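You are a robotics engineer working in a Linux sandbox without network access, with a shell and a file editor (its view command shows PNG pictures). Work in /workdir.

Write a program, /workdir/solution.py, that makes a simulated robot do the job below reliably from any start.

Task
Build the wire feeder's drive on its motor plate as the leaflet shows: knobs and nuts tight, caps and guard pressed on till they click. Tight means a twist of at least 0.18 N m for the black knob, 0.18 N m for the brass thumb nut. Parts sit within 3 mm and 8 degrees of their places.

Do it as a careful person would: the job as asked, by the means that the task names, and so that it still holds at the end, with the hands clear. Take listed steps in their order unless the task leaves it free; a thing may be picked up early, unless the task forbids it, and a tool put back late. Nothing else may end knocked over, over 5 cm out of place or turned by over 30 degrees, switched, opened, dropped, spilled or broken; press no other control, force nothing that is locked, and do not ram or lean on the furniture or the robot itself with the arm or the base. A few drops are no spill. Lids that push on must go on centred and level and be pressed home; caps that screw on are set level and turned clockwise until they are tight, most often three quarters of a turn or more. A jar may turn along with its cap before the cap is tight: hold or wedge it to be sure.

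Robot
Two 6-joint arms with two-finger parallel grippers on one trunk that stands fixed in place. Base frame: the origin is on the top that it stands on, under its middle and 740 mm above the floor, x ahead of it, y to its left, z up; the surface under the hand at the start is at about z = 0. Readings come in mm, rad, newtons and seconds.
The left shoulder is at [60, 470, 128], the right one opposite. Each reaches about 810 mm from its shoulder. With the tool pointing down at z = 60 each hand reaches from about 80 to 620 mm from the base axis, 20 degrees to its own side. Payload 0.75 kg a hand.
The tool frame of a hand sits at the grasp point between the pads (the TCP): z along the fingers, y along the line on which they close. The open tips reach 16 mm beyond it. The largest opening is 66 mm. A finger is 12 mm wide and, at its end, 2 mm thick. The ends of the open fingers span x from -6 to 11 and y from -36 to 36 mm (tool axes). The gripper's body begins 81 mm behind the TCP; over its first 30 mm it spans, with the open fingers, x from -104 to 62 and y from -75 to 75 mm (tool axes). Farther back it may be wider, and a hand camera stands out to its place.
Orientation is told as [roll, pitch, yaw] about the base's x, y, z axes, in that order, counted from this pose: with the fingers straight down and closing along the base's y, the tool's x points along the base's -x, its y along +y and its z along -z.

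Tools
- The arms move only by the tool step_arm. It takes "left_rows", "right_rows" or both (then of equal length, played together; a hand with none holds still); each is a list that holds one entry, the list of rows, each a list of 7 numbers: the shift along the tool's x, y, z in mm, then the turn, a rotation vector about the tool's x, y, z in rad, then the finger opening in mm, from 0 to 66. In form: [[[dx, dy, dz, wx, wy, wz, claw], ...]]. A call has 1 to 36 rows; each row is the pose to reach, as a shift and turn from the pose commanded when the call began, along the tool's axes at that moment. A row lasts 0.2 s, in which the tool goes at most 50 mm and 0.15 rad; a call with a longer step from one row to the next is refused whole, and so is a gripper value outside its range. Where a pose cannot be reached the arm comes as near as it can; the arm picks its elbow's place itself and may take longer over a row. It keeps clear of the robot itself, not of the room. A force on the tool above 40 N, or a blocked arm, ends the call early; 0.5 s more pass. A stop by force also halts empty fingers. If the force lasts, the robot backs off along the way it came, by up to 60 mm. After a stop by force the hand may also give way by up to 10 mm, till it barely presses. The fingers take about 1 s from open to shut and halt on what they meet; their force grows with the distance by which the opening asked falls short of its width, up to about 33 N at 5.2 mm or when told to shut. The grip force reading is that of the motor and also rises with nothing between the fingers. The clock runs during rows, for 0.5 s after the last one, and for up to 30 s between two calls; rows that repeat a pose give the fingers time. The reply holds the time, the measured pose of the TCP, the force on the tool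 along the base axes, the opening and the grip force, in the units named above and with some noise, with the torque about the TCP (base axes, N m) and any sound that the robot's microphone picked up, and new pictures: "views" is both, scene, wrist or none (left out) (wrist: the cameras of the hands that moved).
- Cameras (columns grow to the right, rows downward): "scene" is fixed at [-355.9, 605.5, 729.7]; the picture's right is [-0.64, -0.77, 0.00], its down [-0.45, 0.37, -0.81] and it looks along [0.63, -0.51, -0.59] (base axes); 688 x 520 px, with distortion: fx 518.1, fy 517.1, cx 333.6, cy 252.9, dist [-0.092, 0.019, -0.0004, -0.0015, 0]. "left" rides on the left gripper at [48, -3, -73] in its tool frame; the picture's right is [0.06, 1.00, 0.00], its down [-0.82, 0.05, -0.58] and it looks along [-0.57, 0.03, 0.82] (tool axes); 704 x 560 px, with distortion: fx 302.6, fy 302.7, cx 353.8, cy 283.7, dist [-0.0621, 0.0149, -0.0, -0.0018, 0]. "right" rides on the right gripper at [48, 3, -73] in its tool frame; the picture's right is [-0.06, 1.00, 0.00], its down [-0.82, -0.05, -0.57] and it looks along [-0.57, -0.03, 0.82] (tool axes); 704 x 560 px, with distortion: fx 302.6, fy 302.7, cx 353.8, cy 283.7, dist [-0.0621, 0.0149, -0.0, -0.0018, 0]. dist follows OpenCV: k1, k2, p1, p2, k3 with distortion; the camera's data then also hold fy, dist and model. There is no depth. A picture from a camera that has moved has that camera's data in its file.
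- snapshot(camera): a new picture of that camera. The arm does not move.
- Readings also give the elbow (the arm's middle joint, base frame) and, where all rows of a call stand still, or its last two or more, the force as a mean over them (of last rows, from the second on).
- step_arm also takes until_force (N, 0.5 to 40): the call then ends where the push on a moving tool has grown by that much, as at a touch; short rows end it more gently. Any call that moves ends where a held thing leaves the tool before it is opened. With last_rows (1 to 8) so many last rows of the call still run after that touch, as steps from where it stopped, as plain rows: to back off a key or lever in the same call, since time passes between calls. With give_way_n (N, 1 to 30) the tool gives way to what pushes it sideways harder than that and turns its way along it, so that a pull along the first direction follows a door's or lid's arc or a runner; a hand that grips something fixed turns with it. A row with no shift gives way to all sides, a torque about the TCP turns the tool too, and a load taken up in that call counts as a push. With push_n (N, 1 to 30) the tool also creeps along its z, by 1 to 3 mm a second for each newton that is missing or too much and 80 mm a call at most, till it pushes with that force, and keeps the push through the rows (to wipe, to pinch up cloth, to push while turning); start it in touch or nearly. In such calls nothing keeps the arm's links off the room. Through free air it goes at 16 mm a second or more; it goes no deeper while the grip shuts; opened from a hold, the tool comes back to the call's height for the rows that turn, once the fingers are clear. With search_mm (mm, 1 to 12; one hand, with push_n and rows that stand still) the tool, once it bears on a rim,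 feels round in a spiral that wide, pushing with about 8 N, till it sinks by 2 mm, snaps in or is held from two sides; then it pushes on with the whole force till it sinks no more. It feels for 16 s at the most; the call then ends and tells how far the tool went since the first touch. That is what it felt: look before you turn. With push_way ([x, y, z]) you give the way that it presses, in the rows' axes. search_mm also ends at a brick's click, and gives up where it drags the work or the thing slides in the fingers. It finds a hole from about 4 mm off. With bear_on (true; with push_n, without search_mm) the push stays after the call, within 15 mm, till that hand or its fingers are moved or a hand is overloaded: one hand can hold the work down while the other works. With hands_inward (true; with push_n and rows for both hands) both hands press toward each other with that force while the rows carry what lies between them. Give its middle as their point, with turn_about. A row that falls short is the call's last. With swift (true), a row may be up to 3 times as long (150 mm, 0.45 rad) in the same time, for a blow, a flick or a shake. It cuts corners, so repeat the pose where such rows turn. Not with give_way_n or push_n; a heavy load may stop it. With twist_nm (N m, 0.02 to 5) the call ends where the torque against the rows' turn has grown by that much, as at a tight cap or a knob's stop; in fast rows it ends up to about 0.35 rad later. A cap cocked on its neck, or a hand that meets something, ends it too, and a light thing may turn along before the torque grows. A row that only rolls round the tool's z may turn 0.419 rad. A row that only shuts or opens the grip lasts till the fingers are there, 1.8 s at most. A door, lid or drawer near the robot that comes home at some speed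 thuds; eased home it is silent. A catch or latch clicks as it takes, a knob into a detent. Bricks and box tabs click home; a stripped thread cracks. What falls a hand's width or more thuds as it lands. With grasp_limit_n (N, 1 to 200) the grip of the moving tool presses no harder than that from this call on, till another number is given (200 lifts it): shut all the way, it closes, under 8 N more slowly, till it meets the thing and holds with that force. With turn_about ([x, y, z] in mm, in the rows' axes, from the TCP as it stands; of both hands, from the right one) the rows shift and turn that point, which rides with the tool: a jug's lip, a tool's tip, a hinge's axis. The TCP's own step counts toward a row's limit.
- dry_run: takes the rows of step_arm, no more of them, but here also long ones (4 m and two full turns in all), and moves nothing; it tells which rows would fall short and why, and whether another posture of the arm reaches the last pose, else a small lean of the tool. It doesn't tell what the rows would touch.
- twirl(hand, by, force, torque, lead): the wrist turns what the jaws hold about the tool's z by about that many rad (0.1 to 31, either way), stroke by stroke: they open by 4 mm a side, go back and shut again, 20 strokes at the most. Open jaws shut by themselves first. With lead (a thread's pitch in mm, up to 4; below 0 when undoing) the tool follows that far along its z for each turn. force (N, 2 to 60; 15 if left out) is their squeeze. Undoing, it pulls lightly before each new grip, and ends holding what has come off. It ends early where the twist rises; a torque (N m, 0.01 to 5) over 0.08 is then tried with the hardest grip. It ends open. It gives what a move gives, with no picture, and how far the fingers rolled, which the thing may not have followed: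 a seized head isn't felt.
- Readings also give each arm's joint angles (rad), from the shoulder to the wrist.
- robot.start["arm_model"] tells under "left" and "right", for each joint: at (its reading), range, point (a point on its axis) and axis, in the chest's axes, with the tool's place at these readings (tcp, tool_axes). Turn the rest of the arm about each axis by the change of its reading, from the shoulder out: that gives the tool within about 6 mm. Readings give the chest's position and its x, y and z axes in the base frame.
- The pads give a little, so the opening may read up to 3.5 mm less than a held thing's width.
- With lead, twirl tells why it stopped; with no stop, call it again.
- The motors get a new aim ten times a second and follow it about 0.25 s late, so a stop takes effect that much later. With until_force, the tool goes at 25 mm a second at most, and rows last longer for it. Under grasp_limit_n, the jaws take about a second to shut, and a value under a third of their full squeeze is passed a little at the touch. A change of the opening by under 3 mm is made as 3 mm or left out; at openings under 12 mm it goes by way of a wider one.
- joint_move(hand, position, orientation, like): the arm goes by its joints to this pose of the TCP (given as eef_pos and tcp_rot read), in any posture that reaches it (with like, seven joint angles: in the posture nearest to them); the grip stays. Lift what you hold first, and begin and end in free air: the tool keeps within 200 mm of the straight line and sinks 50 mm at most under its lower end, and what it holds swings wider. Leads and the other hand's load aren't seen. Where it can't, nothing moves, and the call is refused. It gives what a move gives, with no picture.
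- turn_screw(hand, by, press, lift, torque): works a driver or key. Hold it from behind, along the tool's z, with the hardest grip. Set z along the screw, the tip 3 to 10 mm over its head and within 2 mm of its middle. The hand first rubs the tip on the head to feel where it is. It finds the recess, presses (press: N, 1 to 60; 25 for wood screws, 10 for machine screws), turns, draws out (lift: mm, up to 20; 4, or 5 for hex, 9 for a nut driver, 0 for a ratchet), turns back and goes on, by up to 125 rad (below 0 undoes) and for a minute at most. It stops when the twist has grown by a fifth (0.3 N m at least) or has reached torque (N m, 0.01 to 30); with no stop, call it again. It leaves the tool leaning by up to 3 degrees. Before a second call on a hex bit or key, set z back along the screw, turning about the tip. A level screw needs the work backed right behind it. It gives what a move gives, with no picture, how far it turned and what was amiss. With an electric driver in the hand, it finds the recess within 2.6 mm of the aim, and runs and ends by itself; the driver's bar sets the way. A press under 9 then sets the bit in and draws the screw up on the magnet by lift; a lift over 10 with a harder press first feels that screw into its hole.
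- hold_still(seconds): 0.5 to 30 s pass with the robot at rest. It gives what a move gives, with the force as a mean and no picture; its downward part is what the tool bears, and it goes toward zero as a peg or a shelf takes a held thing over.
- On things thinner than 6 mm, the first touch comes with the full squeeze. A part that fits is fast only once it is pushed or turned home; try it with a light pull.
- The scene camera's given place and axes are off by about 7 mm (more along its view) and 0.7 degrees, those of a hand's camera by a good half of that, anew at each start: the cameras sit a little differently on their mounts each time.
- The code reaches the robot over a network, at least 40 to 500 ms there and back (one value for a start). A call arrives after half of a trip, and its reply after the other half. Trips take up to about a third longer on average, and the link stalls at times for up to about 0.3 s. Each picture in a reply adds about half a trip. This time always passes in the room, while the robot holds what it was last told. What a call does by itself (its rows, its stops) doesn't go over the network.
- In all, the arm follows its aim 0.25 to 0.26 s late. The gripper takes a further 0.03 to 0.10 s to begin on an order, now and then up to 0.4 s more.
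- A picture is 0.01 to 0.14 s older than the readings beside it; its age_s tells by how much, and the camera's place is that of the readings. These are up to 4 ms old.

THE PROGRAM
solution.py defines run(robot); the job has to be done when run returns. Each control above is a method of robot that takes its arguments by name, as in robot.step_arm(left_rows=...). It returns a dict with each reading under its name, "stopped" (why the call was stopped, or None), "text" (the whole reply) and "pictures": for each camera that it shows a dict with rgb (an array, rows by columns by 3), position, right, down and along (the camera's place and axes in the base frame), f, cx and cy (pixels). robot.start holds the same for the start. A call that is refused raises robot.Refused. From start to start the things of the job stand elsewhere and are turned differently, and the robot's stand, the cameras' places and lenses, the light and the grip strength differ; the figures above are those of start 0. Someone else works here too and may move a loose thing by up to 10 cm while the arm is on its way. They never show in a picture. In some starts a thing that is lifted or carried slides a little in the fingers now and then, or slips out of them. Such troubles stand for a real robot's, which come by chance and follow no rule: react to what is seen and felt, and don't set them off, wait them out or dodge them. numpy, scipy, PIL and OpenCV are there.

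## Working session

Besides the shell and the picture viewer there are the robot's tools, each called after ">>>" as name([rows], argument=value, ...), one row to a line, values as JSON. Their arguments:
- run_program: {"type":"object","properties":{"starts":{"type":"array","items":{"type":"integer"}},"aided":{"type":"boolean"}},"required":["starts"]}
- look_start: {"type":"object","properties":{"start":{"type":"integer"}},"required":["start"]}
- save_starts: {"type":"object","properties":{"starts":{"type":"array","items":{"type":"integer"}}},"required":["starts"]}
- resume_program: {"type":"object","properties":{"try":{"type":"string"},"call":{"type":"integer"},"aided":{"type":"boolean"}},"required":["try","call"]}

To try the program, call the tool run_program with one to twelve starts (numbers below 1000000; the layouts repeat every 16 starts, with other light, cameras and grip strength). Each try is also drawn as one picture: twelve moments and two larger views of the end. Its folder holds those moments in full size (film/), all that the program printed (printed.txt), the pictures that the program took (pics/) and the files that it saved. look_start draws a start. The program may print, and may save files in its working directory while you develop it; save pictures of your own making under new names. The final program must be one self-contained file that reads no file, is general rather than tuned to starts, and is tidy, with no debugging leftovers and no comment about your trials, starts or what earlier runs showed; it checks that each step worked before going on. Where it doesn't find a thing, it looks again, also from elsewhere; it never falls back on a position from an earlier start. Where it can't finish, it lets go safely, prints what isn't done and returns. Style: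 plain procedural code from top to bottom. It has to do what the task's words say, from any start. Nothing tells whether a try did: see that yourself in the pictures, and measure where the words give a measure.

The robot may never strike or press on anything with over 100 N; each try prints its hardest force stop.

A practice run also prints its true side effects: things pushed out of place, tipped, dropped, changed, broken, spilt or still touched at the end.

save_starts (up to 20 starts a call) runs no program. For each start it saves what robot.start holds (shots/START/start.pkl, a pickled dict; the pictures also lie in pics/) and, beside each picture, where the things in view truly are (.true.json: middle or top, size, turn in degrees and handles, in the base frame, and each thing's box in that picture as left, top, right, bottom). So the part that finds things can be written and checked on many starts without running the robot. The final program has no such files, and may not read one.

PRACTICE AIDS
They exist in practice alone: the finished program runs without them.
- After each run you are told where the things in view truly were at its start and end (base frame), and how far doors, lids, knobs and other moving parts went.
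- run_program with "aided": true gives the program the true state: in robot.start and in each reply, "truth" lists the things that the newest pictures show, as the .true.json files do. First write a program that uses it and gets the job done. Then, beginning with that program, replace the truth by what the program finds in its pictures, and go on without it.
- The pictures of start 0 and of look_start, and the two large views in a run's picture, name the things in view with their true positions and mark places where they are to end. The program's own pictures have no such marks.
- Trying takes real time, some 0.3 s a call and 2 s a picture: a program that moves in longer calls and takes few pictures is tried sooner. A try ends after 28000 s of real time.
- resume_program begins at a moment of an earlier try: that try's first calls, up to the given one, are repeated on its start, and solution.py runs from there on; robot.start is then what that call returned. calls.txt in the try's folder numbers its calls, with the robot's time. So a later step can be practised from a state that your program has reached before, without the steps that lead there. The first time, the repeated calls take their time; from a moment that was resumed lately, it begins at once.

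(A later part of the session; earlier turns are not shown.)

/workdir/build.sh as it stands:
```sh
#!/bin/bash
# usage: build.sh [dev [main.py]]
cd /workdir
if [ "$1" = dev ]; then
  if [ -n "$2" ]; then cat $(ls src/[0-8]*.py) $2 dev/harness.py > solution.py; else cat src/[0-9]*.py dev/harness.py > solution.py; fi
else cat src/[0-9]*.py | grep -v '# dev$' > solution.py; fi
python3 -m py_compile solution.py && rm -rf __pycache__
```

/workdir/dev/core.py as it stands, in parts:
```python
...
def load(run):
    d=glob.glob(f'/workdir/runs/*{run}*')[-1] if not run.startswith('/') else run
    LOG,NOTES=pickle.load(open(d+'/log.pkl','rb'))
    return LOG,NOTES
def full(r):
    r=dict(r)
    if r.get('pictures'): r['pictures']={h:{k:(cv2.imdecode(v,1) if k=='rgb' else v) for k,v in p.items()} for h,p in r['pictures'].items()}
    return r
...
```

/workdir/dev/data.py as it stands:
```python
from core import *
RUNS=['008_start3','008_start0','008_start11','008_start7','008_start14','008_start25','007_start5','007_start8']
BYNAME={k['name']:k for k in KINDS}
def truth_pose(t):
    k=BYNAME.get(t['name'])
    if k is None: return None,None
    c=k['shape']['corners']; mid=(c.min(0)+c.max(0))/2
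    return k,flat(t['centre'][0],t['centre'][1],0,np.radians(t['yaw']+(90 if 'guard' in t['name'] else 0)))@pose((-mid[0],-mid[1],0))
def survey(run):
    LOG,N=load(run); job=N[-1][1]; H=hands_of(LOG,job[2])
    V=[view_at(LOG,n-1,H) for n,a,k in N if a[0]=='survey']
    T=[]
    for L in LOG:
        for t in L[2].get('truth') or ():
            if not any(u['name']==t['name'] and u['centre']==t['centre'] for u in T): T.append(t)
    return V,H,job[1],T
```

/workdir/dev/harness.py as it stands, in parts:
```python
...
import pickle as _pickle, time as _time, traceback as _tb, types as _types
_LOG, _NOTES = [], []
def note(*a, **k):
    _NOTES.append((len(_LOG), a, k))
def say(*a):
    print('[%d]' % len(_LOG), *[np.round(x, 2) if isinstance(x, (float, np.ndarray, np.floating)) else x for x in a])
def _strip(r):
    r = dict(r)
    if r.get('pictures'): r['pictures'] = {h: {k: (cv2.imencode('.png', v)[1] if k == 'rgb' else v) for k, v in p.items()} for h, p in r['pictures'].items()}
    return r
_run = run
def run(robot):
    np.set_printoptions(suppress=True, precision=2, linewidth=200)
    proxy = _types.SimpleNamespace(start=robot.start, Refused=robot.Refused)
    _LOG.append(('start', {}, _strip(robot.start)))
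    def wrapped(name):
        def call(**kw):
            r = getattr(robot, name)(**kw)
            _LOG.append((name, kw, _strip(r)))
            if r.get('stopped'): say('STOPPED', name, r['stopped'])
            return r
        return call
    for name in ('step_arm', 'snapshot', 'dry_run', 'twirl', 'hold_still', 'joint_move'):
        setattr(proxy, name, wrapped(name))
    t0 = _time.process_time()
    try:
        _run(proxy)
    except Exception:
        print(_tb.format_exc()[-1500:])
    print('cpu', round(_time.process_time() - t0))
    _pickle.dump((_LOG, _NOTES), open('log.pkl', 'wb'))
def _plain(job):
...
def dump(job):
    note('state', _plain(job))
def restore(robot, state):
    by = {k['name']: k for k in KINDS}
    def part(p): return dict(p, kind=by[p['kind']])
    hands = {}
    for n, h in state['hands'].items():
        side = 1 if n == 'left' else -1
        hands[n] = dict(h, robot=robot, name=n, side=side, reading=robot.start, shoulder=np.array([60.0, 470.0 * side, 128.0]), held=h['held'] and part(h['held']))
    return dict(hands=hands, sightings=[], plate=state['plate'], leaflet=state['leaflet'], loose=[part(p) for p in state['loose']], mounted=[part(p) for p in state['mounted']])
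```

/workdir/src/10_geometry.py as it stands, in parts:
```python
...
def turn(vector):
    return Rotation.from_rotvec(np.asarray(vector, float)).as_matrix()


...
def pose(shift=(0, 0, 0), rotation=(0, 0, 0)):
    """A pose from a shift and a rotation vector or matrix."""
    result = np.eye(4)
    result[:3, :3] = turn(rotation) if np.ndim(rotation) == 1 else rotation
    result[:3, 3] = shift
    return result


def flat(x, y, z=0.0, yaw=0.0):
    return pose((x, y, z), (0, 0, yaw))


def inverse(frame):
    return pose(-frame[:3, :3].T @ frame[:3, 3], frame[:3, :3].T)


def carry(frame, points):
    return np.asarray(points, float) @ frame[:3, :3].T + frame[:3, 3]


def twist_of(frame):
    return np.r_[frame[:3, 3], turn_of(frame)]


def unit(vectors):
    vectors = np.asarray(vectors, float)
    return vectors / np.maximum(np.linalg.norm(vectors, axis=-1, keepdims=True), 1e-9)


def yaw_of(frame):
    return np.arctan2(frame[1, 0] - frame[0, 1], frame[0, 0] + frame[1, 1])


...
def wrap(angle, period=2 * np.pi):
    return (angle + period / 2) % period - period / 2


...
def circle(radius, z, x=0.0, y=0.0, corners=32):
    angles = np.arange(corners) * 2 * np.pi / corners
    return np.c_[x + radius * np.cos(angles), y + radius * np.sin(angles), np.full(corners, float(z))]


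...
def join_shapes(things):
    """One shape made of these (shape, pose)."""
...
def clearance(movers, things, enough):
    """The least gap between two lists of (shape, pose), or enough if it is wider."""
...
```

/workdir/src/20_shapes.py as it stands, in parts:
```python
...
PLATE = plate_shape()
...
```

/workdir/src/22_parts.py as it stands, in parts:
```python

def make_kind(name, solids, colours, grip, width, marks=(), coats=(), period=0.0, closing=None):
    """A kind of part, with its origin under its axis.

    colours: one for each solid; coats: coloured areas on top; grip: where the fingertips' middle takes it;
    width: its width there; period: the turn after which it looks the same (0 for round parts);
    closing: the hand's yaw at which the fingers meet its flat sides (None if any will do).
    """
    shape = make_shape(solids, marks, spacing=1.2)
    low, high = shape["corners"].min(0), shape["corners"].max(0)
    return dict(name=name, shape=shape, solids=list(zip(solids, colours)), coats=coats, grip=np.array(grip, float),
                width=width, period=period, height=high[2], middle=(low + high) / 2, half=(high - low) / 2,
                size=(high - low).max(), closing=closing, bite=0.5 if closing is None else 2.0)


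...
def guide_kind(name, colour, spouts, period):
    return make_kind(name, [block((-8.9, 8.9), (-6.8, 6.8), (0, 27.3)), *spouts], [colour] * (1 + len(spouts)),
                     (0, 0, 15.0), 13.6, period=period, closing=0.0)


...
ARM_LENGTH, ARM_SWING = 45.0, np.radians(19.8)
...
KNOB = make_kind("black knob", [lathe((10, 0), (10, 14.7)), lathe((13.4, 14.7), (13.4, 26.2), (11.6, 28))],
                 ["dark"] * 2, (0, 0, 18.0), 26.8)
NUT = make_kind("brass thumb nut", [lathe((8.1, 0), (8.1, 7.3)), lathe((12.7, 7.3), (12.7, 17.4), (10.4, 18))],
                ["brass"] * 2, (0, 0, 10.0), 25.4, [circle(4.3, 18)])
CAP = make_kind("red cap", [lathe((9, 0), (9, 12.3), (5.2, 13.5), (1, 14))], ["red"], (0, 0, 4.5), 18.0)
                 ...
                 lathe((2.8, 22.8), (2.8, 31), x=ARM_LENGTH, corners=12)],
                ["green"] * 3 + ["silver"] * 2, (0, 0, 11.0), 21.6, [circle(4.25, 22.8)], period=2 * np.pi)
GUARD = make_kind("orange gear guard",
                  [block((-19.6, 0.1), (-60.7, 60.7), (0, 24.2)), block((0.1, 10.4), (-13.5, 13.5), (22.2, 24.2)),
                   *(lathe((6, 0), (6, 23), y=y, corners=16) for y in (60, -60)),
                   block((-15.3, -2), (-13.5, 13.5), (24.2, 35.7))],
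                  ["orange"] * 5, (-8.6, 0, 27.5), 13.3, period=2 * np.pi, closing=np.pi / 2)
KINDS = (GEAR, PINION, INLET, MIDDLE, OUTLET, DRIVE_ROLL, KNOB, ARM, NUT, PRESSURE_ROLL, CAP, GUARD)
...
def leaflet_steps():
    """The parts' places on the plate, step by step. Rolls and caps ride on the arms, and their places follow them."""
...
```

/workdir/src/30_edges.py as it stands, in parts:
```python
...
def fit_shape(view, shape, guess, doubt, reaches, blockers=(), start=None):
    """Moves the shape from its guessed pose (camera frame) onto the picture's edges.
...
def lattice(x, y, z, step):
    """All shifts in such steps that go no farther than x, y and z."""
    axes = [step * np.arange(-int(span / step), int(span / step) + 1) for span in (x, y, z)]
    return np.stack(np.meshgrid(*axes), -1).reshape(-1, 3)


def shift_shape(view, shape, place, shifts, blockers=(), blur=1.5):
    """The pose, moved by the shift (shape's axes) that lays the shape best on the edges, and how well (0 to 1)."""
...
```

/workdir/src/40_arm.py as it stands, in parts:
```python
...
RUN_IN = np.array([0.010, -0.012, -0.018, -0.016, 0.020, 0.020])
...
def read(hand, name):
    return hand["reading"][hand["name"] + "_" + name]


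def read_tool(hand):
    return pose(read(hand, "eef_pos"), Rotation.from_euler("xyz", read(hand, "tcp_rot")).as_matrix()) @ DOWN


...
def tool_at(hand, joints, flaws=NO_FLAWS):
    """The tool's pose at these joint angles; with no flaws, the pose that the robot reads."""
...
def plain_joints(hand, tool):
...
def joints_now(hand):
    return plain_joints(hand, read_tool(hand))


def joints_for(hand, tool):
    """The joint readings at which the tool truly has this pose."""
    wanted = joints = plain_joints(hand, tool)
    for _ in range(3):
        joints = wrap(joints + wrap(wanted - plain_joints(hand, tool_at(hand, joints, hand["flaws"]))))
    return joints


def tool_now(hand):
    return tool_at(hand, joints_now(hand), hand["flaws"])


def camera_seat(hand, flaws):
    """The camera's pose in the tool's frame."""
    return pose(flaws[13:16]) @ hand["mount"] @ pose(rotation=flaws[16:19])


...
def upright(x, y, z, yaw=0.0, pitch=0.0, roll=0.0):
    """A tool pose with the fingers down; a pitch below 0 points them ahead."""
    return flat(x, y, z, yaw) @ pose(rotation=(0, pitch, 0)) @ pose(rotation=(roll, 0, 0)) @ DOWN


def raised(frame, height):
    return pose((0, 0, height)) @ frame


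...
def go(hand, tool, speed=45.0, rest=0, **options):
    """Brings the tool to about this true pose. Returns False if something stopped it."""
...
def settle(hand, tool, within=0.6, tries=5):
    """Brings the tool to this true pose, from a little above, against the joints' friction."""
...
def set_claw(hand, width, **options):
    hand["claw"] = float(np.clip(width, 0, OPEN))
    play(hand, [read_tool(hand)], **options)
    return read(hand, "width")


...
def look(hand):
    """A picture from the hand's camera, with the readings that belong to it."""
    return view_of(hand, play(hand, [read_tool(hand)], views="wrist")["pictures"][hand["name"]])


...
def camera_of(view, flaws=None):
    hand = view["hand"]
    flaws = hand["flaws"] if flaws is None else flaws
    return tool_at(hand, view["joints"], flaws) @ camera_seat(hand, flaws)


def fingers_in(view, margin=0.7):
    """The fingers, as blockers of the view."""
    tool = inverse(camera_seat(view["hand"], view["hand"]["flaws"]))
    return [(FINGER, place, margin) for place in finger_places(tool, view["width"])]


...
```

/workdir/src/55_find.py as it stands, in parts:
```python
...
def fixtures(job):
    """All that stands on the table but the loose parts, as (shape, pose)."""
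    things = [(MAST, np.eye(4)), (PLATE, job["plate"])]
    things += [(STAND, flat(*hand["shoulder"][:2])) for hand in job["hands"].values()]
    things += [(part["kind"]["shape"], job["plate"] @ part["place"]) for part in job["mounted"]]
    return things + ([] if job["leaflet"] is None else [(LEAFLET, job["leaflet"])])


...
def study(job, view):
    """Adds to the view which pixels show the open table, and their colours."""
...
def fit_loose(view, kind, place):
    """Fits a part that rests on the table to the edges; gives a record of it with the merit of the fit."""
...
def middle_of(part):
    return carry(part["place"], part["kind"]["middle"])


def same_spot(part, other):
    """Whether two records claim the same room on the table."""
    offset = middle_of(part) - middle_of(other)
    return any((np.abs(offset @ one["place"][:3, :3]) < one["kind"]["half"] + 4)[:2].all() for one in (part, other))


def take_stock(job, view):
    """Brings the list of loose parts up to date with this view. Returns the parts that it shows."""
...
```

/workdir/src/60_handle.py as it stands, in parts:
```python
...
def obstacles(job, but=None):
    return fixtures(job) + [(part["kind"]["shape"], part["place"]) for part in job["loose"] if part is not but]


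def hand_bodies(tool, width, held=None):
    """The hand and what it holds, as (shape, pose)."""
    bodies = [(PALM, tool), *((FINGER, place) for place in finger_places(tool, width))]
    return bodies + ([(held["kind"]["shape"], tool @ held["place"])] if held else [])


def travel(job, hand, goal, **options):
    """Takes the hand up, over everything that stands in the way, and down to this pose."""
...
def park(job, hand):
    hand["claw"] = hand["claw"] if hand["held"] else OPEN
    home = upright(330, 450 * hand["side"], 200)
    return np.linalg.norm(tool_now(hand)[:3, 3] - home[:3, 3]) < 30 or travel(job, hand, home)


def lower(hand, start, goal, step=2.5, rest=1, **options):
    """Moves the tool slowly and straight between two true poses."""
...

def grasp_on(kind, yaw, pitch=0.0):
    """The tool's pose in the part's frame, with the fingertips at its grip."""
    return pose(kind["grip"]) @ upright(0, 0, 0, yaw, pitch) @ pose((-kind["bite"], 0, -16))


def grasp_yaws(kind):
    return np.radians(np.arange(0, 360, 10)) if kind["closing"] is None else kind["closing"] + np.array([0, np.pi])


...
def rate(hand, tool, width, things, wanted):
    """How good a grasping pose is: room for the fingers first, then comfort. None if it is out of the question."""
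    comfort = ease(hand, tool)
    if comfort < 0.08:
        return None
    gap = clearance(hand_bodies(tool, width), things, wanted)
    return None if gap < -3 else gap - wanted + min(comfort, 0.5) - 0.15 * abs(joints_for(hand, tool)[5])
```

```bash
cd /workdir && cat > src/65_pick.py <<'EOF'


# ---------------------------------------------------------------- picking a part up and putting it down

def drawn_back(tool, distance):
    return tool @ pose((0, 0, -distance))


def pick_options(job, hand, part, leans=((0, 0),)):
    """The (rating, grasp) with which this hand can take the part, best first."""
    kind, things = part["kind"], obstacles(job, but=part)
    options = []
    for yaw in grasp_yaws(kind):
        for pitch, roll in leans:
            grasp = grasp_on(kind, yaw, pitch, roll)
            rating = rate(hand, part["place"] @ grasp, kind["width"] + 10, things, 7.0)
            if rating is not None:
                options.append((rating - abs(pitch) - 3 * abs(roll), grasp))
    return sorted(options, key=lambda option: -option[0])


def nearest_twin(place, kind, like):
    """The pose that looks the same as place and is turned most nearly as like."""
    yaw = yaw_of(inverse(place) @ like)
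    return place @ flat(0, 0, 0, yaw - wrap(yaw, kind["period"]) if kind["period"] else yaw)


def pick(job, hand, part, grasp):
    """Looks at the part from near by and takes it. False if it wasn't as expected or didn't come along."""
    kind, tool = part["kind"], part["place"] @ grasp
    things = obstacles(job, but=part)
    spare = next((spare for spare in (18, 14, 11) if clearance(hand_bodies(tool, kind["width"] + spare), things, 5) > 4), 8)
    hand["claw"] = kind["width"] + spare
    above = kind["height"] - kind["grip"][2] + 7
    if not travel(job, hand, drawn_back(tool, above + 38), rest=1):
        return False
    again = [other for other in take_stock(job, look(hand)) if other["kind"] is kind and same_spot(part, other)]
    say('pick', kind['name'], hand['name'], middle_of(part), [(middle_of(p), round(p['merit'], 2)) for p in again])  # dev
    if not again:
        return False
    place = nearest_twin(again[0]["place"], kind, part["place"])
    if abs(yaw_of(inverse(part["place"]) @ place)) > 0.3:
        return False
    part = next(other for other in job["loose"] if same_spot(again[0], other))
    for _ in range(3):
        tool = flat(*place[:3, 3], yaw_of(place)) @ grasp
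        if clearance(hand_bodies(tool, hand["claw"]), obstacles(job, but=part), 1) < -2:
            return False
        if not (settle(hand, drawn_back(tool, above), 1.0, 3) and lower(hand, drawn_back(tool, above), tool, 4.0)):
            break
        view = study(job, look(hand))
        seen = fit_loose(view, kind, place)
        miss = carry(inverse(tool_now(hand)) @ seen["place"] @ grasp, (0, 0, 0))
        say('  at grip', miss, seen['merit'], seen['support'])  # dev
        if seen["merit"] < 0.35:
            break
        place = seen["place"]
        if (np.abs(miss) < (2.0, 2.5, 2.5)).all():
            width = set_claw(hand, 0)
            say('  width', width, kind['width'])  # dev
            if abs(width + 1.5 - kind["width"]) < 4:
                job["loose"] = [other for other in job["loose"] if other is not part]
                held = inverse(tool_now(hand)) @ place
                hand["held"] = dict(kind=kind, place=pose((0, -carry(held, kind["grip"])[1], 0)) @ held)
                return True
            set_claw(hand, kind["width"] + spare)
        lower(hand, tool, drawn_back(tool, above), 6.0)
    go(hand, drawn_back(tool, above + 38))
    return False


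def see_held(view):
    """Fits the held part in the picture and notes how it lies in the hand. Returns the fit's support."""
    hand = view["hand"]
    kind, mount, blockers = hand["held"]["kind"], camera_seat(hand, hand["flaws"]), fingers_in(view)
    guess = inverse(mount) @ hand["held"]["place"]
    closing = np.abs(hand["held"]["place"][1, :3])
    doubt = [1.5, 1.5, 1.5, *(0.006 + 0.03 * closing[:2]), 0.03 if kind["period"] else 0.001]
    start, _ = shift_shape(view, kind["shape"], guess, lattice(3, 3, 3, 0.75), blockers)
    place, support, _ = fit_shape(view, kind["shape"], guess, doubt, (5, 4, 3, 2, 1.5, 1.5), blockers, start)
    say('  held', twist_of(inverse(guess) @ place) * (1, 1, 1, 57.3, 57.3, 57.3), support)  # dev
    hand["held"]["place"] = mount @ place
    return support
EOF
cat > src/70_seat.py <<'EOF'


# ---------------------------------------------------------------- putting a part in its place on the plate

def assembly(job, but=None):
    """The plate with the parts on it, as (shape, pose in the plate's frame)."""
    return [(PLATE, np.eye(4))] + [(part["kind"]["shape"], part["place"]) for part in job["mounted"] if part is not but]


def see_plate(job, view, blockers):
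    """The plate's pose as this view shows it, and the fit's support."""
    shape, camera = join_shapes(assembly(job)), camera_of(view)
    guess = inverse(camera) @ job["plate"]
    start, _ = shift_shape(view, shape, guess, lattice(4, 4, 2, 1.0), blockers)
    place, support, _ = fit_shape(view, shape, guess, [2, 2, 1.5, .008, .008, .008], (4, 3, 2, 1.5, 1.5), blockers, start)
    say('  plate', twist_of(inverse(guess) @ place) * (1, 1, 1, 57.3, 57.3, 57.3), support)  # dev
    return camera @ place, support


def seat_options(job, hand, seat, grasp):
    """The (rating, pose on the plate) with which this hand can bring a part so held to its seat, best first."""
    kind, things = seat["kind"], fixtures(job)
    options = []
    for yaw in np.arange(0, 2 * np.pi - 0.01, kind["period"] or np.radians(10)):
        place = seat["place"] @ flat(0, 0, 0, yaw)
        rating = rate(hand, job["plate"] @ place @ grasp, kind["width"] + 6, things, 5.0)
        if rating is not None:
            options.append((rating, place))
    return sorted(options, key=lambda option: -option[0])


def hover_height(job, hand, place):
    """How far over its seat the held part has room on all sides."""
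    things = assembly(job)
    for height in np.arange(8, 70, 2.0):
        tool = raised(place, height) @ inverse(hand["held"]["place"])
        if clearance(hand_bodies(tool, hand["held"]["kind"]["width"], hand["held"]), things, 7) > 6:
            break
    return height


def sight_seat(job, hand, place):
    """From one picture: the tool's pose with the held part on its seat, and how far the part is from there."""
    view = look(hand)
    see_held(view)
    held = inverse(camera_seat(hand, hand["flaws"])) @ hand["held"]["place"]
    plate, support = see_plate(job, view, fingers_in(view, 1.5) + [(hand["held"]["kind"]["shape"], held, 1.5)])
    offset = inverse(plate @ place) @ tool_now(hand) @ hand["held"]["place"]
    say('  offset', twist_of(offset) * (1, 1, 1, 57.3, 57.3, 57.3))  # dev
    return plate @ place @ inverse(hand["held"]["place"]), offset
EOF
python3 - <<'EOF'
s=open('/workdir/src/60_handle.py').read()
s=s.replace("def grasp_on(kind, yaw, pitch=0.0):","def grasp_on(kind, yaw, pitch=0.0, roll=0.0):").replace("upright(0, 0, 0, yaw, pitch) @","upright(0, 0, 0, yaw, pitch, roll) @")
open('/workdir/src/60_handle.py','w').write(s)
EOF
cat > resume.sh <<'EOF'
#!/bin/bash
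# usage: resume.sh RUN CALL main.py : embeds the last dumped state at or before CALL
cd /workdir && python3 - "$@" <<'PY'
import sys,glob,pickle,base64,zlib
run,call,main=sys.argv[1:4]
LOG,N=pickle.load(open(glob.glob(f'runs/*{run}*')[-1]+'/log.pkl','rb'))
off=([a[1] for n,a,k in N if a[0]=='offset'] or [0])[0]
S=[(n-1+off,a[1]) for n,a,k in N if a[0]=='state']
print('states at',[n for n,_ in S])
n,state=[s for s in S if s[0]<=int(call)][-1]
open('dev/_main.py','w').write(open(main).read()+'\nimport base64, pickle, zlib\nSTATE = pickle.loads(zlib.decompress(base64.b64decode(%r)))\nOFFSET = %d\n'%(base64.b64encode(zlib.compress(pickle.dumps(state))),n))
print('resume at call',n)
PY
./build.sh dev dev/_main.py
EOF
chmod +x resume.sh
python3 - <<'EOF'
s=open('/workdir/dev/harness.py').read()
s=s.replace("def restore(robot, state):\n","def restore(robot, state):\n    note('offset', OFFSET)\n")
s=s.replace("print('[%d]' % len(_LOG),","print('[%d]' % (len(_LOG) - 1),")
open('/workdir/dev/harness.py','w').write(s)
EOF
cat > dev/main3.py <<'EOF'

def direct(job, seat):
    best = None
    for hand in job['hands'].values():
        for part in job['loose']:
            if part['kind'] is seat['kind']:
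                options = pick_options(job, hand, part)
                for rating, grasp in options[:1] if not seat['kind']['period'] else options:
                    seats = seat_options(job, hand, seat, grasp)
                    if seats and (best is None or rating + seats[0][0] > best[0]):
                        best = rating + seats[0][0], hand, part, grasp, seats[0][1]
    return best

def info(hand):
    r = hand['reading']; return tool_now(hand)[:3, 3], np.array(r.get(hand['name'] + '_mean force', read(hand, 'contact_force'))), [l for l in r['text'].split('\n') if not l.startswith(('left_', 'right_', 'chest', 't:')) and 'joints allow' not in l]

def run(robot):
    job = restore(robot, STATE)
    for seat in leaflet_steps()[0]:
        rating, hand, part, grasp, place = direct(job, seat)
        for other in job['hands'].values():
            if other is not hand: park(job, other)
        if not pick(job, hand, part, grasp): return
        height = hover_height(job, hand, place)
        tool = job['plate'] @ place @ inverse(hand['held']['place'])
        travel(job, hand, raised(tool, height + 8))
        settle(hand, raised(tool, height), 2.0, 1)
        for k in range(3):
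            tool, offset = sight_seat(job, hand, place)
            if np.hypot(*offset[:2, 3]) < 0.5: break
            settle(hand, raised(tool, height), 0.45)
        dump(job)
        for a, b in ((height, height - 12), (height - 12, height - 24), (height - 24, -2)):
            lower(hand, raised(tool, a), raised(tool, b), rest=2)
            say('  down', b, tool_now(hand)[:3, 3] - tool[:3, 3], *info(hand)[1:])
        sight_seat(job, hand, place)
        set_claw(hand, seat['kind']['width'] + 7); hand['held'] = None
        job['mounted'].append(dict(seat))
        for a, b in ((0, 6), (6, 12), (12, 40)):
            lower(hand, raised(tool, a), raised(tool, b), 4.0)
            say('  up', b, tool_now(hand)[:3, 3] - tool[:3, 3])
        dump(job)
EOF
./resume.sh 009_start3 68 dev/main3.py
```

```text
states at [68]
resume at call 68
```

>>> resume_program(try="009_start3", call=68)

```text
start 3: the program ran to its end; ended at 393 s after 91 calls; force stops 0; side effects: none; picture: runs/010_start3/film.png
truly, at the start (base frame, mm): brass pinion middle [410.0, 355.0, 10.0], turned 70.0 degrees; blue inlet guide middle [117.0, 197.0, 14.0], turned 52.0 degrees; black middle guide middle [435.0, -315.0, 14.0], turned 75.0 degrees; brass outlet guide middle [235.0, -358.0, 14.0], turned -37.0 degrees; white gear middle [258.0, 246.0, 11.0], turned 159.0 degrees; yellow drive roll middle [407.0, -9.0, 6.0], turned -130.0 degrees; green pressure arm middle [398.0, -100.0, 16.0], turned -114.0 degrees; silver pressure roll middle [309.0, 67.0, 6.0], turned -155.0 degrees; white gear middle [377.0, -345.0, 11.0], turned -91.0 degrees; yellow drive roll middle [361.0, -443.0, 6.0], turned -33.0 degrees; green pressure arm middle [228.0, -430.0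, 16.0], turned -135.0 degrees; silver pressure roll middle [81.0, -149.0, 6.0], turned -151.0 degrees; black knob middle [426.0, 164.0, 14.0], turned -61.0 degrees; red cap middle [108.0, 249.0, 7.0], turned -145.0 degrees; brass thumb nut middle [324.0, 1.0, 9.0], turned -116.0 degrees; black knob middle [225.0, -229.0, 14.0], turned -125.0 degrees
truly, at the end (base frame, mm): brass pinion middle [187.0, -50.0, 60.0], turned -10.0 degrees; blue inlet guide middle [117.0, 197.0, 14.0], turned 52.0 degrees; black middle guide middle [435.0, -315.0, 14.0], turned 75.0 degrees; brass outlet guide middle [235.0, -358.0, 14.0], turned -37.0 degrees; white gear middle [206.0, -18.0, 61.0], turned 128.0 degrees; green pressure arm middle [398.0, -100.0, 16.0], turned -114.0 degrees; silver pressure roll middle [309.0, 67.0, 6.0], turned -155.0 degrees; white gear middle [206.0, -82.0, 61.0], turned -40.0 degrees; yellow drive roll middle [361.0, -443.0, 6.0], turned -33.0 degrees; green pressure arm middle [228.0, -430.0, 16.0], turned -135.0 degrees; silver pressure roll middle [81.0, -149.0, 6.0], turned -151.0 degrees; red cap middle [108.0, 249.0, 7.0], turned -145.0 degrees; brass thumb nut middle [324.0, 1.0, 9.0], turned -116.0 degrees; black knob middle [225.0, -229.0, 14.0], turned -125.0 degrees; red cap middle [210.0, 121.0, 7.0], turned 121.0 degrees; brass thumb nut middle [314.0, -270.0, 9.0], turned -172.0 degrees
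ld [ 0.   -0.05 -0.27  0.07  0.07  0.  ] 0.47
[20]   plate [ 0.28 -0.33 -0.02 -0.1  -0.03 -0.04] 0.77
[20]   offset [ 0.47  0.53 38.7   0.11  0.12 -0.17]
[24]   held [ 0.03 -0.02 -0.27  0.16  0.11  0.  ] 0.46
[24]   plate [ 0.26 -0.33 -0.08 -0.12 -0.01 -0.03] 0.77
[24]   offset [-0.12 -0.12 39.99  0.29  0.19  0.06]
[25]   down 28.0 [-0.32  0.06 30.88] [ 0.86 -2.18  0.68] []
[26]   down 16.0 [-0.25 -0.54 19.83] [ 0.51 -0.09  0.98] []
[27]   down -2 [-0.2  -0.61 -0.21] [0.19 0.01 5.  ] []
[28]   held [ 0.08 -0.04 -0.11 -0.51 -0.32 -0.  ] 0.45
[28]   plate [ 0.17 -0.47  0.14  0.07 -0.18  0.06] 0.69
[28]   offset [ 0.45 -0.47 -0.61 -0.76 -0.64 -0.22]
[30]   up 6 [-1.06  3.29 -0.11]
[31]   up 12 [ 0.51 -0.65 10.84]
[32]   up 40 [ 0.62  0.83 26.87]
[38] pick white gear right [ 372.11 -342.85    9.79] [(array([ 375.99, -343.2 ,   11.05]), np.float64(0.51))]
[42]   at grip [2.57 2.94 0.85] 0.5 0.4
[48]   at grip [ 1.11  0.01 -0.13] 0.5 0.41
[49]   width 14.5 15.2
[54]   held [ 0.29  0.14  0.29  0.32 -1.38  0.  ] 0.44
[54]   plate [0.71 0.46 0.07 0.01 0.08 0.06] 0.75
[54]   offset [-0.01  0.11 38.42  0.25 -1.22 -0.16]
[55]   down 28.0 [-0.39 -0.73 28.  ] [0.39 0.68 0.93] []
[56]   down 16.0 [-0.22  0.   16.8 ] [0.03 0.53 1.22] []
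[57]   down -2 [ 0.11 -0.09  0.63] [-2.36 -4.02 13.29] []
[58]   held [ 0.43  0.06 -0.75 -0.17 -0.44 -0.  ] 0.37
[58]   plate [ 1.06  0.4  -0.13  0.   -0.02 -0.08] 0.69
[58]   offset [ 0.28  0.16  0.09 -0.06 -0.36  0.04]
[60]   up 6 [-1.07 -2.41 -2.43]
[61]   up 12 [ 1.08 -1.97  5.34]
[62]   up 40 [-0.52 -0.14 39.42]
[66] pick brass pinion left [407.69 357.81   8.82] [(array([407.36, 356.82,  10.52]), np.float64(0.53))]
[71]   at grip [-1.24  0.94  0.38] 0.64 0.61
[72]   width 14.8 14.2
[77]   held [-0.15  0.2   0.24  0.14  0.59 -0.  ] 0.54
[77]   plate [-0.02 -0.56  0.08  0.02 -0.1   0.  ] 0.62
[77]   offset [-1.69  1.41 21.33 -0.15  1.3  -0.14]
[83]   held [ 0.09 -0.04  0.02  0.12 -0.05 -0.  ] 0.54
[83]   plate [ 0.04 -0.31  0.2   0.06 -0.02 -0.03] 0.62
[83]   offset [ 0.29  0.23 30.67  0.41 -0.29  0.04]
[84]   down 14.0 [-0.36 -0.59 16.67] [-0.28  1.98  1.77] []
[85]   down 2.0 [-0.24 -0.35  2.5 ] [-0.01 -0.66  0.61] []
[86]   down -2 [-0.46 -0.44  0.4 ] [0.01 0.92 8.66] []
[87]   held [ 0.07 -0.19 -0.5   0.05  0.61  0.  ] 0.56
[87]   plate [-0.58 -0.26  0.61  0.26  0.08  0.16] 0.58
[87]   offset [ 0.57 -0.1  -0.6   0.14  0.2  -0.39]
[89]   up 6 [-0.95  2.21  1.32]
[90]   up 12 [-0.64  0.97  7.72]
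[91]   up 40 [ 1.01 -1.2  35.65]
cpu 9
```

```bash
cd /workdir/dev && cat > t.py <<'EOF'
from data import *
for run in ['008_start0','008_start11','008_start7','008_start14','008_start25','009_start3','010_start3']:
    LOG,N=load(run); rb=types.SimpleNamespace(start=LOG[0][2])
    H={n:dict(name=n,side=s,shoulder=np.array([60,470.*s,128]),reading=LOG[0][2]) for n,s in (('left',1),('right',-1))}
    S={n:np.zeros(6) for n in H}; X={n:[] for n in H}; Y={n:[] for n in H}
    for i in range(1,len(LOG)):
        name,kw,r=LOG[i]; h='left' if 'left_rows' in kw else 'right'; hd=H[h]
        hd['reading']=LOG[i-1][2]; a=read_tool(hd); rows=kw[h+'_rows'][0]
        Q=np.array([plain_joints(hd,a)]+[plain_joints(hd,a@pose(w[:3],w[3:6])) for w in rows]); hd['reading']=r; q=joints_now(hd)
        s0=S[h].copy(); s=s0.copy()
        for d in np.diff(Q,axis=0): s=np.clip(s+d/np.radians([.2,.75,.4,.25,.35,.3]),-1,1)
        S[h]=s
        if len(rows)>1 and not any('reach' in k for k in r): X[h].append(s-s0); Y[h].append(np.degrees(wrap(q-Q[-1])))
    for h in H:
        x,y=np.array(X[h])[1:],np.array(Y[h])[1:]; b=-(x*y).sum(0)/(x*x).sum(0)
        print(run[4:],h[0],len(x),'band',b,'rms',y.std(0),'->',(y+b*x).std(0))
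EOF
python3 t.py
```

```text
start0 l 15 band [-0.05  0.36  0.37 -0.03  0.15  0.14] rms [0.42 0.7  0.6  0.49 0.33 0.49] -> [0.41 0.58 0.38 0.49 0.25 0.45]
start0 r 17 band [-0.02  0.49  0.45  0.05  0.14  0.18] rms [0.44 0.69 0.83 0.45 0.53 0.49] -> [0.43 0.44 0.7  0.44 0.51 0.43]
start11 l 15 band [-0.12  0.36  0.33  0.01  0.22 -0.01] rms [0.55 0.56 0.48 0.57 0.38 0.59] -> [0.51 0.43 0.25 0.57 0.21 0.59]
start11 r 17 band [-0.04  0.46  0.31  0.02  0.08  0.04] rms [0.47 0.63 0.56 0.62 0.33 0.44] -> [0.47 0.39 0.48 0.62 0.32 0.43]
start7 l 17 band [0.   0.41 0.43 0.06 0.26 0.08] rms [0.39 0.68 0.82 0.44 0.55 0.36] -> [0.39 0.49 0.56 0.44 0.4  0.34]
start7 r 17 band [0.   0.37 0.45 0.05 0.14 0.04] rms [0.48 0.55 0.8  0.55 0.43 0.56] -> [0.48 0.38 0.6  0.54 0.39 0.56]
start14 l 15 band [ 0.02  0.4   0.35 -0.04  0.22  0.05] rms [0.48 0.62 0.62 0.49 0.52 0.5 ] -> [0.48 0.43 0.44 0.49 0.41 0.49]
start14 r 17 band [-0.06  0.44  0.44  0.11  0.2   0.06] rms [0.48 0.63 0.72 0.5  0.46 0.47] -> [0.47 0.41 0.58 0.48 0.39 0.46]
start25 l 16 band [-0.05  0.36  0.13  0.05  0.03  0.1 ] rms [0.41 0.59 0.53 0.5  0.29 0.44] -> [0.4  0.43 0.51 0.49 0.29 0.42]
start25 r 17 band [-0.07  0.52  0.41  0.06  0.14  0.03] rms [0.5  0.78 0.58 0.56 0.31 0.59] -> [0.49 0.39 0.31 0.56 0.23 0.59]
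start3 l 19 band [-0.05  0.32  0.01  0.03  0.14  0.1 ] rms [0.29 0.57 0.72 0.51 0.55 0.43] -> [0.28 0.42 0.72 0.5  0.51 0.41]
start3 r 19 band [-0.03  0.38  0.41 -0.02  0.17  0.11] rms [0.49 0.67 0.71 0.47 0.38 0.57] -> [0.48 0.48 0.47 0.47 0.29 0.54]
start3 l 43 band [0.04 0.47 0.31 0.1  0.14 0.17] rms [0.18 0.44 0.39 0.4  0.33 0.32] -> [0.18 0.25 0.29 0.39 0.31 0.28]
start3 r 18 band [-0.16  0.59  0.27 -0.17  0.12  0.42] rms [0.3  0.59 0.38 0.65 0.34 0.55] -> [0.28 0.24 0.25 0.63 0.32 0.44]
```

```bash
cd /workdir/dev && cat > t.py <<'EOF'
from data import *
for run in ['008_start0','008_start11','008_start7','008_start14','008_start25','009_start3','007_start5','007_start8']:
    LOG,N=load(run); F={'left':[],'right':[]};M=[]
    for name,kw,r in LOG[1:]:
        h='left' if 'left_rows' in kw else 'right'; F[h].append(r[h+'_contact_force']); M.append(r[h+'_moment'])
    print(run,[ (np.std(v,0),np.abs(v).max(0)) for v in F.values()],np.std(M,0))
EOF
python3 t.py | sed 's/array//g'; head -30 ../runs/010_start3/printed.txt
```

```text
008_start0 [(([1.56, 2.4 , 1.22]), ([3.1, 4.6, 2.1])), (([1.64, 3.52, 1.45]), ([3.4, 5.9, 2.3]))] [0.05 0.05 0.02]
008_start11 [(([1.42, 2.22, 1.1 ]), ([3.3, 4. , 1.9])), (([1.5 , 3.05, 1.38]), ([4. , 5.5, 2.9]))] [0.06 0.05 0.03]
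008_start7 [(([1.62, 2.88, 1.39]), ([3.9, 5.4, 3. ])), (([1.73, 3.12, 1.43]), ([4.1, 6.7, 2.4]))] [0.06 0.05 0.02]
008_start14 [(([1.52, 2.41, 1.16]), ([2.8, 4.5, 2.1])), (([1.55, 3.36, 1.49]), ([3.3, 6.4, 2.6]))] [0.05 0.05 0.02]
008_start25 [(([1.74, 3.91, 1.35]), ([3.2, 6.7, 2.2])), (([1.51, 2.46, 1.22]), ([3. , 4.5, 2.9]))] [0.06 0.05 0.03]
009_start3 [(([1.65, 3.38, 1.5 ]), ([3.2, 7. , 2.6])), (([1.4 , 2.8 , 1.19]), ([2.9, 6.4, 2.7]))] [0.06 0.05 0.03]
007_start5 [(([1.98, 3.25, 1.23]), ([3.8, 7.4, 2.6])), (([2.04, 2.54, 1.4 ]), ([4.7, 4.1, 3. ]))] [0.05 0.05 0.03]
007_start8 [(([1.66, 2.09, 1.39]), ([3.8, 4.1, 3. ])), (([1.98, 3.78, 1.45]), ([4.4, 6.2, 2.4]))] [0.06 0.04 0.02]
[3] pick white gear left [253.19 249.74  10.23] [(array([254.64, 248.24,  11.92]), np.float64(0.61))]
[8]   at grip [-0.48  0.5  -0.35] 0.42 0.45
[9]   width 14.8 15.2
[14]   held [ 0.54 -0.66 -0.85 -0.91 -0.59  0.  ] 0.46
[14]   plate [ 0.33 -0.26  0.11 -0.13  0.01  0.03] 0.77
[14]   offset [ 0.01 -2.08 38.36 -0.9  -0.55 -0.15]
[20]   held [ 0.   -0.05 -0.27  0.07  0.07  0.  ] 0.47
[20]   plate [ 0.28 -0.33 -0.02 -0.1  -0.03 -0.04] 0.77
[20]   offset [ 0.47  0.53 38.7   0.11  0.12 -0.17]
[24]   held [ 0.03 -0.02 -0.27  0.16  0.11  0.  ] 0.46
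[24]   plate [ 0.26 -0.33 -0.08 -0.12 -0.01 -0.03] 0.77
[24]   offset [-0.12 -0.12 39.99  0.29  0.19  0.06]
[25]   down 28.0 [-0.32  0.06 30.88] [ 0.86 -2.18  0.68] []
[26]   down 16.0 [-0.25 -0.54 19.83] [ 0.51 -0.09  0.98] []
[27]   down -2 [-0.2  -0.61 -0.21] [0.19 0.01 5.  ] []
[28]   held [ 0.08 -0.04 -0.11 -0.51 -0.32 -0.  ] 0.45
[28]   plate [ 0.17 -0.47  0.14  0.07 -0.18  0.06] 0.69
[28]   offset [ 0.45 -0.47 -0.61 -0.76 -0.64 -0.22]
[30]   up 6 [-1.06  3.29 -0.11]
[31]   up 12 [ 0.51 -0.65 10.84]
[32]   up 40 [ 0.62  0.83 26.87]
[38] pick white gear right [ 372.11 -342.85    9.79] [(array([ 375.99, -343.2 ,   11.05]), np.float64(0.51))]
[42]   at grip [2.57 2.94 0.85] 0.5 0.4
[48]   at grip [ 1.11  0.01 -0.13] 0.5 0.41
[49]   width 14.5 15.2
[54]   held [ 0.29  0.14  0.29  0.32 -1.38  0.  ] 0.44
[54]   plate [0.71 0.46 0.07 0.01 0.08 0.06] 0.75
[54]   offset [-0.01  0.11 38.42  0.25 -1.22 -0.16]
[55]   down 28.0 [-0.39 -0.73 28.  ] [0.39 0.68 0.93] []
[56]   down 16.0 [-0.22  0.   16.8 ] [0.03 0.53 1.22] []
```

```bash
cd /workdir && cat >> src/70_seat.py <<'EOF'


def line_up(job, hand, place, height):
    """Brings the held part right over its seat. Returns the tool's pose with the part on the seat."""
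    tool = job["plate"] @ place @ inverse(hand["held"]["place"])
    settle(hand, raised(tool, height), 2.0, 1)
    for tries_left in (4, 3, 2, 1, 0):
        tool, offset = sight_seat(job, hand, place)
        ends = carry(offset, hand["held"]["kind"]["ends"]) - hand["held"]["kind"]["ends"]
        if np.linalg.norm(ends[:, :2], axis=1).max() < 0.9 - 0.1 * tries_left or not tries_left:
            return tool
        settle(hand, raised(tool, height), 0.45)


def touch_down(hand, tool, force=7.0):
    """Lowers the hand toward this pose and a little past it, till it bears on something. Returns the height left."""
    left = tool_now(hand)[2, 3] - tool[2, 3]
    lower(hand, raised(tool, left), raised(tool, -3.5), rest=2, until_force=force)
    say('  down', tool_now(hand)[:3, 3] - tool[:3, 3], read(hand, 'contact_force'))  # dev
    return tool_now(hand)[2, 3] - tool[2, 3]


def back_off(hand, distance):
    """Draws the hand straight back; the first step takes up the joints' friction."""
    tool = tool_now(hand)
    start = tool_at(hand, joints_for(hand, tool) + RUN_IN * (0, 1, 0.5, 0, 0.3, 0), hand["flaws"])
    return lower(hand, start, drawn_back(start, distance), 8.0, rest=0)


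def let_go(hand, spare=7.0):
    set_claw(hand, hand["held"]["kind"]["width"] + spare)
    hand["held"] = None
    back_off(hand, 40)
EOF
cat > src/75_plan.py <<'EOF'


# ---------------------------------------------------------------- choosing the hand and the grasp

GOOD_ENOUGH = -4.5
LEANS = [[(0, 0)], [(pitch, roll) for pitch in (-0.2, 0, 0.2) for roll in (-0.1, 0, 0.1)],
         [(pitch, roll) for pitch in (-0.65, -0.4, 0.4, 0.65) for roll in (-0.1, 0, 0.1)]]


def ways_to_seat(job, seat):
    """All (rating, hand, grasp, pose on the plate) for this seat; for a round part the grasp's yaw is of no account."""
    kind, ways = seat["kind"], []
    for hand in job["hands"].values():
        for yaw in grasp_yaws(kind) if kind["period"] else [0.0]:
            grasp = grasp_on(kind, yaw)
            ways += [(rating, hand, grasp, place) for rating, place in seat_options(job, hand, seat, grasp)[:1]]
    best = max((way[0] for way in ways), default=0)
    return [way for way in ways if way[0] > best - 1.5]


def plan_direct(job, part, ways):
    """The best (rating, hand, grasp, pose on the plate) that takes the part from the table to its seat, or None."""
    plans = []
    for rating, hand, grasp, place in ways:
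        if part["kind"]["period"]:
            first = rate(hand, part["place"] @ grasp, part["kind"]["width"] + 10, obstacles(job, but=part), 7.0)
            plans += [] if first is None else [(rating + first, hand, grasp, place)]
        else:
            plans += [(rating + first, hand, other, place @ grasp @ inverse(other))
                      for first, other in pick_options(job, hand, part)[:1]]
    best = max(plans, key=lambda plan: plan[0], default=None)
    return best if best and best[0] > max(way[0] for way in ways) + GOOD_ENOUGH else None


def free_spots(job, kind, hands, but=None):
    """Places on the table with room for such a part that all these hands reach, best first."""
    spots = lattice(200, 440, 0, 20) + (280, 0, 0)
    reach = np.array([np.linalg.norm((spots - hand["shoulder"])[:, :2], axis=1) for hand in hands])
    within = (reach.max(0) < 570) & (reach.min(0) > 250)
    spots, reach = spots[within], reach.max(0)[within]
    room = np.full(len(spots), kind["size"] / 2 + 35)
    for shape, place in obstacles(job, but):
        points = carry(inverse(place), spots + (0, 0, 4))
        for body in shape["bodies"]:
            if carry(place, body["corners"])[:, 2].min() < 45:
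                under = np.c_[points[:, :2], np.clip(points[:, 2], *np.sort(body["corners"][:, 2])[[0, -1]])]
                room = np.minimum(room, (under @ body["planes"][:, :3].T + body["planes"][:, 3]).max(1))
    merit = room - 0.15 * np.maximum(reach, 480) - 0.01 * np.linalg.norm(spots - job["plate"][:3, 3], axis=1)
    return spots[np.argsort(-merit)]


def plan_shift(job, part, ways):
    """A (hand, grasp, pose on the table) that brings the part to where it can be taken to its seat, or None."""
    kind = part["kind"]
    for leans in LEANS:
        picks = [(rating, hand, grasp) for hand in job["hands"].values()
                 for rating, grasp in pick_options(job, hand, part, leans)[:1]]
        if picks and max(pick[0] for pick in picks) > GOOD_ENOUGH:
            break
    if not picks:
        return None
    _, hand, grasp = max(picks, key=lambda pick: pick[0])
    things, plans = obstacles(job, but=part), []
    others = dict(job, loose=[other for other in job["loose"] if other is not part])
    for spot in free_spots(job, kind, [hand, max(ways, key=lambda way: way[0])[1]], part)[:40:2]:
        for yaw in np.radians(np.arange(0, 360, 30)):
            place = flat(*spot, yaw) @ pose(-kind["middle"] * (1, 1, 0))
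            rating = rate(hand, place @ grasp, kind["width"] + 10, things, 12.0)
            if rating is not None:
                plans.append((rating + clearance([(kind["shape"], place)], things, 15.0) - 15, place))
        if sum(rating > 0 for rating, _ in plans) > 10:
            break
    for _, place in sorted(plans, key=lambda plan: -plan[0])[:25]:
        if plan_direct(others, dict(part, place=place), ways):
            return hand, grasp, place
    return None


def put_down(job, hand, place):
    """Sets the held part down on the table at this pose."""
    kind = hand["held"]["kind"]
    if not travel(job, hand, raised(place, 22) @ inverse(hand["held"]["place"])):
        return False
    see_held(look(hand))
    tool = place @ inverse(hand["held"]["place"])
    settle(hand, raised(tool, 12), 2.0, 1)
    touch_down(hand, raised(tool, -4), 5.0)
    place = tool_now(hand) @ hand["held"]["place"]
    let_go(hand, 14.0)
    job["loose"].append(dict(kind=kind, place=flat(*place[:2, 3], 0, yaw_of(place)), merit=1.0, clarity=0.0))
    return True
EOF
python3 - <<'EOF'
s=open('/workdir/src/22_parts.py').read()
s=s.replace("bite=0.5 if closing is None else 2.0)","bite=0.5 if closing is None else 2.0,\n                ends=np.array(ends, float))")
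s=s.replace("period=0.0, closing=None):","period=0.0, closing=None, ends=((0, 0, 0),)):")
s=s.replace("(None if any will do).\n","(None if any will do);\n    ends: the points that have to meet the seat.\n")
s=s.replace("period=period, closing=0.0)","period=period, closing=0.0, ends=((9, 0, 0), (-9, 0, 0)))")
s=s.replace("period=2 * np.pi, closing=np.pi / 2)","period=2 * np.pi, closing=np.pi / 2,\n                  ends=((0, 60, 0), (0, -60, 0)))")
s=s.replace("[circle(4.25, 22.8)], period=2 * np.pi)","[circle(4.25, 22.8)], period=2 * np.pi,\n                ends=((0, 0, 0), (ARM_LENGTH / 2, 0, 0)))")
open('/workdir/src/22_parts.py','w').write(s)
s=open('/workdir/src/65_pick.py').read()
s=s.replace("""                held = inverse(tool_now(hand)) @ place
                hand["held"] = dict(kind=kind, place=pose((0, -carry(held, kind["grip"])[1], 0)) @ held)
""","""                hand["held"] = dict(kind=kind, place=gripped(kind, inverse(tool_now(hand)) @ place))
""")
s=s.replace("def pick(job,",'''def gripped(kind, place):
    """How a part at this pose (tool frame) lies once the fingers have shut on it."""
    grip, across = carry(place, kind["grip"]), place[1, :3] * (1, 1, 0)
    if kind["closing"] is not None:
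        across = across * (np.abs(across) == np.abs(across).max())
    rotation = place[:3, :3] @ turn(np.cross(unit(across), place[1, :3]))
    return pose(grip * (1, 0, 1), rotation) @ pose(-kind["grip"])


def pick(job,''')
open('/workdir/src/65_pick.py','w').write(s)
s=open('/workdir/dev/harness.py').read()
s=s.replace("say('STOPPED', name, r['stopped'])","say('STOPPED', name, str(r['stopped'])[:150])")
s=s.replace("            return r\n","            more = [l[:150] for l in r['text'].split('\\n') if not l.startswith(('left_', 'right_', 'chest', 't:')) and 'joints allow' not in l and l.strip()]\n            if more and not r.get('stopped') or len(more) > 1: say('TEXT', more)\n            return r\n")
s=s.replace("    print('[%d]' % (len(_LOG) - 1), *[np.round(x, 2) if isinstance(x, (float, np.ndarray, np.floating)) else x for x in a])",
"    _SAID.append(' '.join(map(str, ['[%d]' % (len(_LOG) - 1 + globals().get('OFFSET', 0)), *[np.round(x, 2) if isinstance(x, (float, np.ndarray, np.floating)) else x for x in a]])).replace('np.float64', '').replace('array', ''))")
s=s.replace("_LOG, _NOTES = [], []","_LOG, _NOTES, _SAID = [], [], []")
s=s.replace("    _pickle.dump(","    open('said.txt', 'w').write('\\n'.join(_SAID) + '\\n')\n    _pickle.dump(")
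open('/workdir/dev/harness.py','w').write(s)
EOF
cat > dev/main3.py <<'EOF'

def fetch(job, seat):
    for attempt in range(6):
        ways = ways_to_seat(job, seat)
        parts = sorted((p for p in job['loose'] if p['kind'] is seat['kind']), key=lambda p: -seat['side'] * p['place'][1, 3])
        plans = [(plan, p) for p in parts for plan in [plan_direct(job, p, ways)] if plan]
        if plans:
            (rating, hand, grasp, place), part = plans[0]; spot = None
            say('direct', hand['name'], rating, max(w[0] for w in ways))
        else:
            part = parts[0]; hand, grasp, spot = plan_shift(job, part, ways)
            say('shift', hand['name'], twist_of(spot))
        for other in job['hands'].values():
            if other is not hand: park(job, other)
        if pick(job, hand, part, grasp):
            if spot is None: return hand, place
            put_down(job, hand, spot)

def run(robot):
    job = restore(robot, STATE)
    seats = sum(leaflet_steps(), [])
    for seat in seats[len(job['mounted']):LAST]:
        hand, place = fetch(job, seat)
        height = hover_height(job, hand, place)
        travel(job, hand, raised(job['plate'] @ place @ inverse(hand['held']['place']), height + 8))
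        for attempt in range(4):
            tool = line_up(job, hand, place, height)
            left = touch_down(hand, tool)
            sight_seat(job, hand, place)
            if left < 2.5 or seat['kind'] in (KNOB, NUT, CAP, GUARD): break
            back_off(hand, height - left)
        if seat['kind'] in (KNOB, NUT, CAP, GUARD):
            dump(job); return
        let_go(hand)
        job['mounted'].append(dict(seat))
        dump(job)
LAST = 9
EOF
./resume.sh 010_start3 999 dev/main3.py
```

```text
states at [92, 100, 122, 130, 151, 159]
resume at call 159
```

```bash
cd /workdir && wc -l runs/010_start3/calls.txt && sed -n '1,2p;68,70p' runs/010_start3/calls.txt | cut -c1-150; tail -2 runs/010_start3/calls.txt | cut -c1-150
```

```text
159 runs/010_start3/calls.txt
1 3.2 s step_arm
2 7.7 s step_arm
68 190.6 s step_arm
69 194.6 s step_arm
70 195.9 s step_arm
158 390.4 s step_arm
159 392.9 s step_arm
```

>>> resume_program(try="010_start3", call=159)

```text
start 3: the program ran to its end; ended at 845 s after 188 calls; force stops 0; side effects: wd knob0 is still touched; picture: runs/011_start3/film.png
truly, at the start (base frame, mm): brass pinion middle [410.0, 355.0, 10.0], turned 70.0 degrees; blue inlet guide middle [117.0, 197.0, 14.0], turned 52.0 degrees; black middle guide middle [435.0, -315.0, 14.0], turned 75.0 degrees; brass outlet guide middle [235.0, -358.0, 14.0], turned -37.0 degrees; white gear middle [258.0, 246.0, 11.0], turned 159.0 degrees; yellow drive roll middle [407.0, -9.0, 6.0], turned -130.0 degrees; green pressure arm middle [398.0, -100.0, 16.0], turned -114.0 degrees; silver pressure roll middle [309.0, 67.0, 6.0], turned -155.0 degrees; white gear middle [377.0, -345.0, 11.0], turned -91.0 degrees; yellow drive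 roll middle [361.0, -443.0, 6.0], turned -33.0 degrees; green pressure arm middle [228.0, -430.0, 16.0], turned -135.0 degrees; silver pressure roll middle [81.0, -149.0, 6.0], turned -151.0 degrees; black knob middle [426.0, 164.0, 14.0], turned -61.0 degrees; red cap middle [108.0, 249.0, 7.0], turned -145.0 degrees; brass thumb nut middle [324.0, 1.0, 9.0], turned -116.0 degrees; black knob middle [225.0, -229.0, 14.0], turned -125.0 degrees
truly, at the end (base frame, mm): brass pinion middle [187.0, -50.0, 60.0], turned -10.0 degrees; blue inlet guide middle [225.0, 21.0, 64.0], turned -90.0 degrees; black middle guide middle [225.0, -50.0, 64.0], turned -90.0 degrees; brass outlet guide middle [218.0, -385.0, 7.0], turned -42.0 degrees; white gear middle [206.0, -18.0, 61.0], turned 129.0 degrees; yellow drive roll middle [206.0, -19.0, 66.0], turned -172.0 degrees; green pressure arm middle [398.0, -100.0, 16.0], turned -114.0 degrees; silver pressure roll middle [309.0, 67.0, 6.0], turned -155.0 degrees; white gear middle [207.0, -82.0, 61.0], turned -40.0 degrees; yellow drive roll middle [207.0, -81.0, 66.0], turned 47.0 degrees; green pressure arm middle [228.0, -430.0, 16.0], turned -135.0 degrees; silver pressure roll middle [81.0, -149.0, 6.0], turned -151.0 degrees; black knob middle [206.0, -18.0, 94.0], turned -102.0 degrees; red cap middle [108.0, 249.0, 7.0], turned -145.0 degrees; brass thumb nut middle [324.0, 1.0, 9.0], turned -116.0 degrees; black knob middle [225.0, -229.0, 14.0], turned -125.0 degrees
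cpu 29
```

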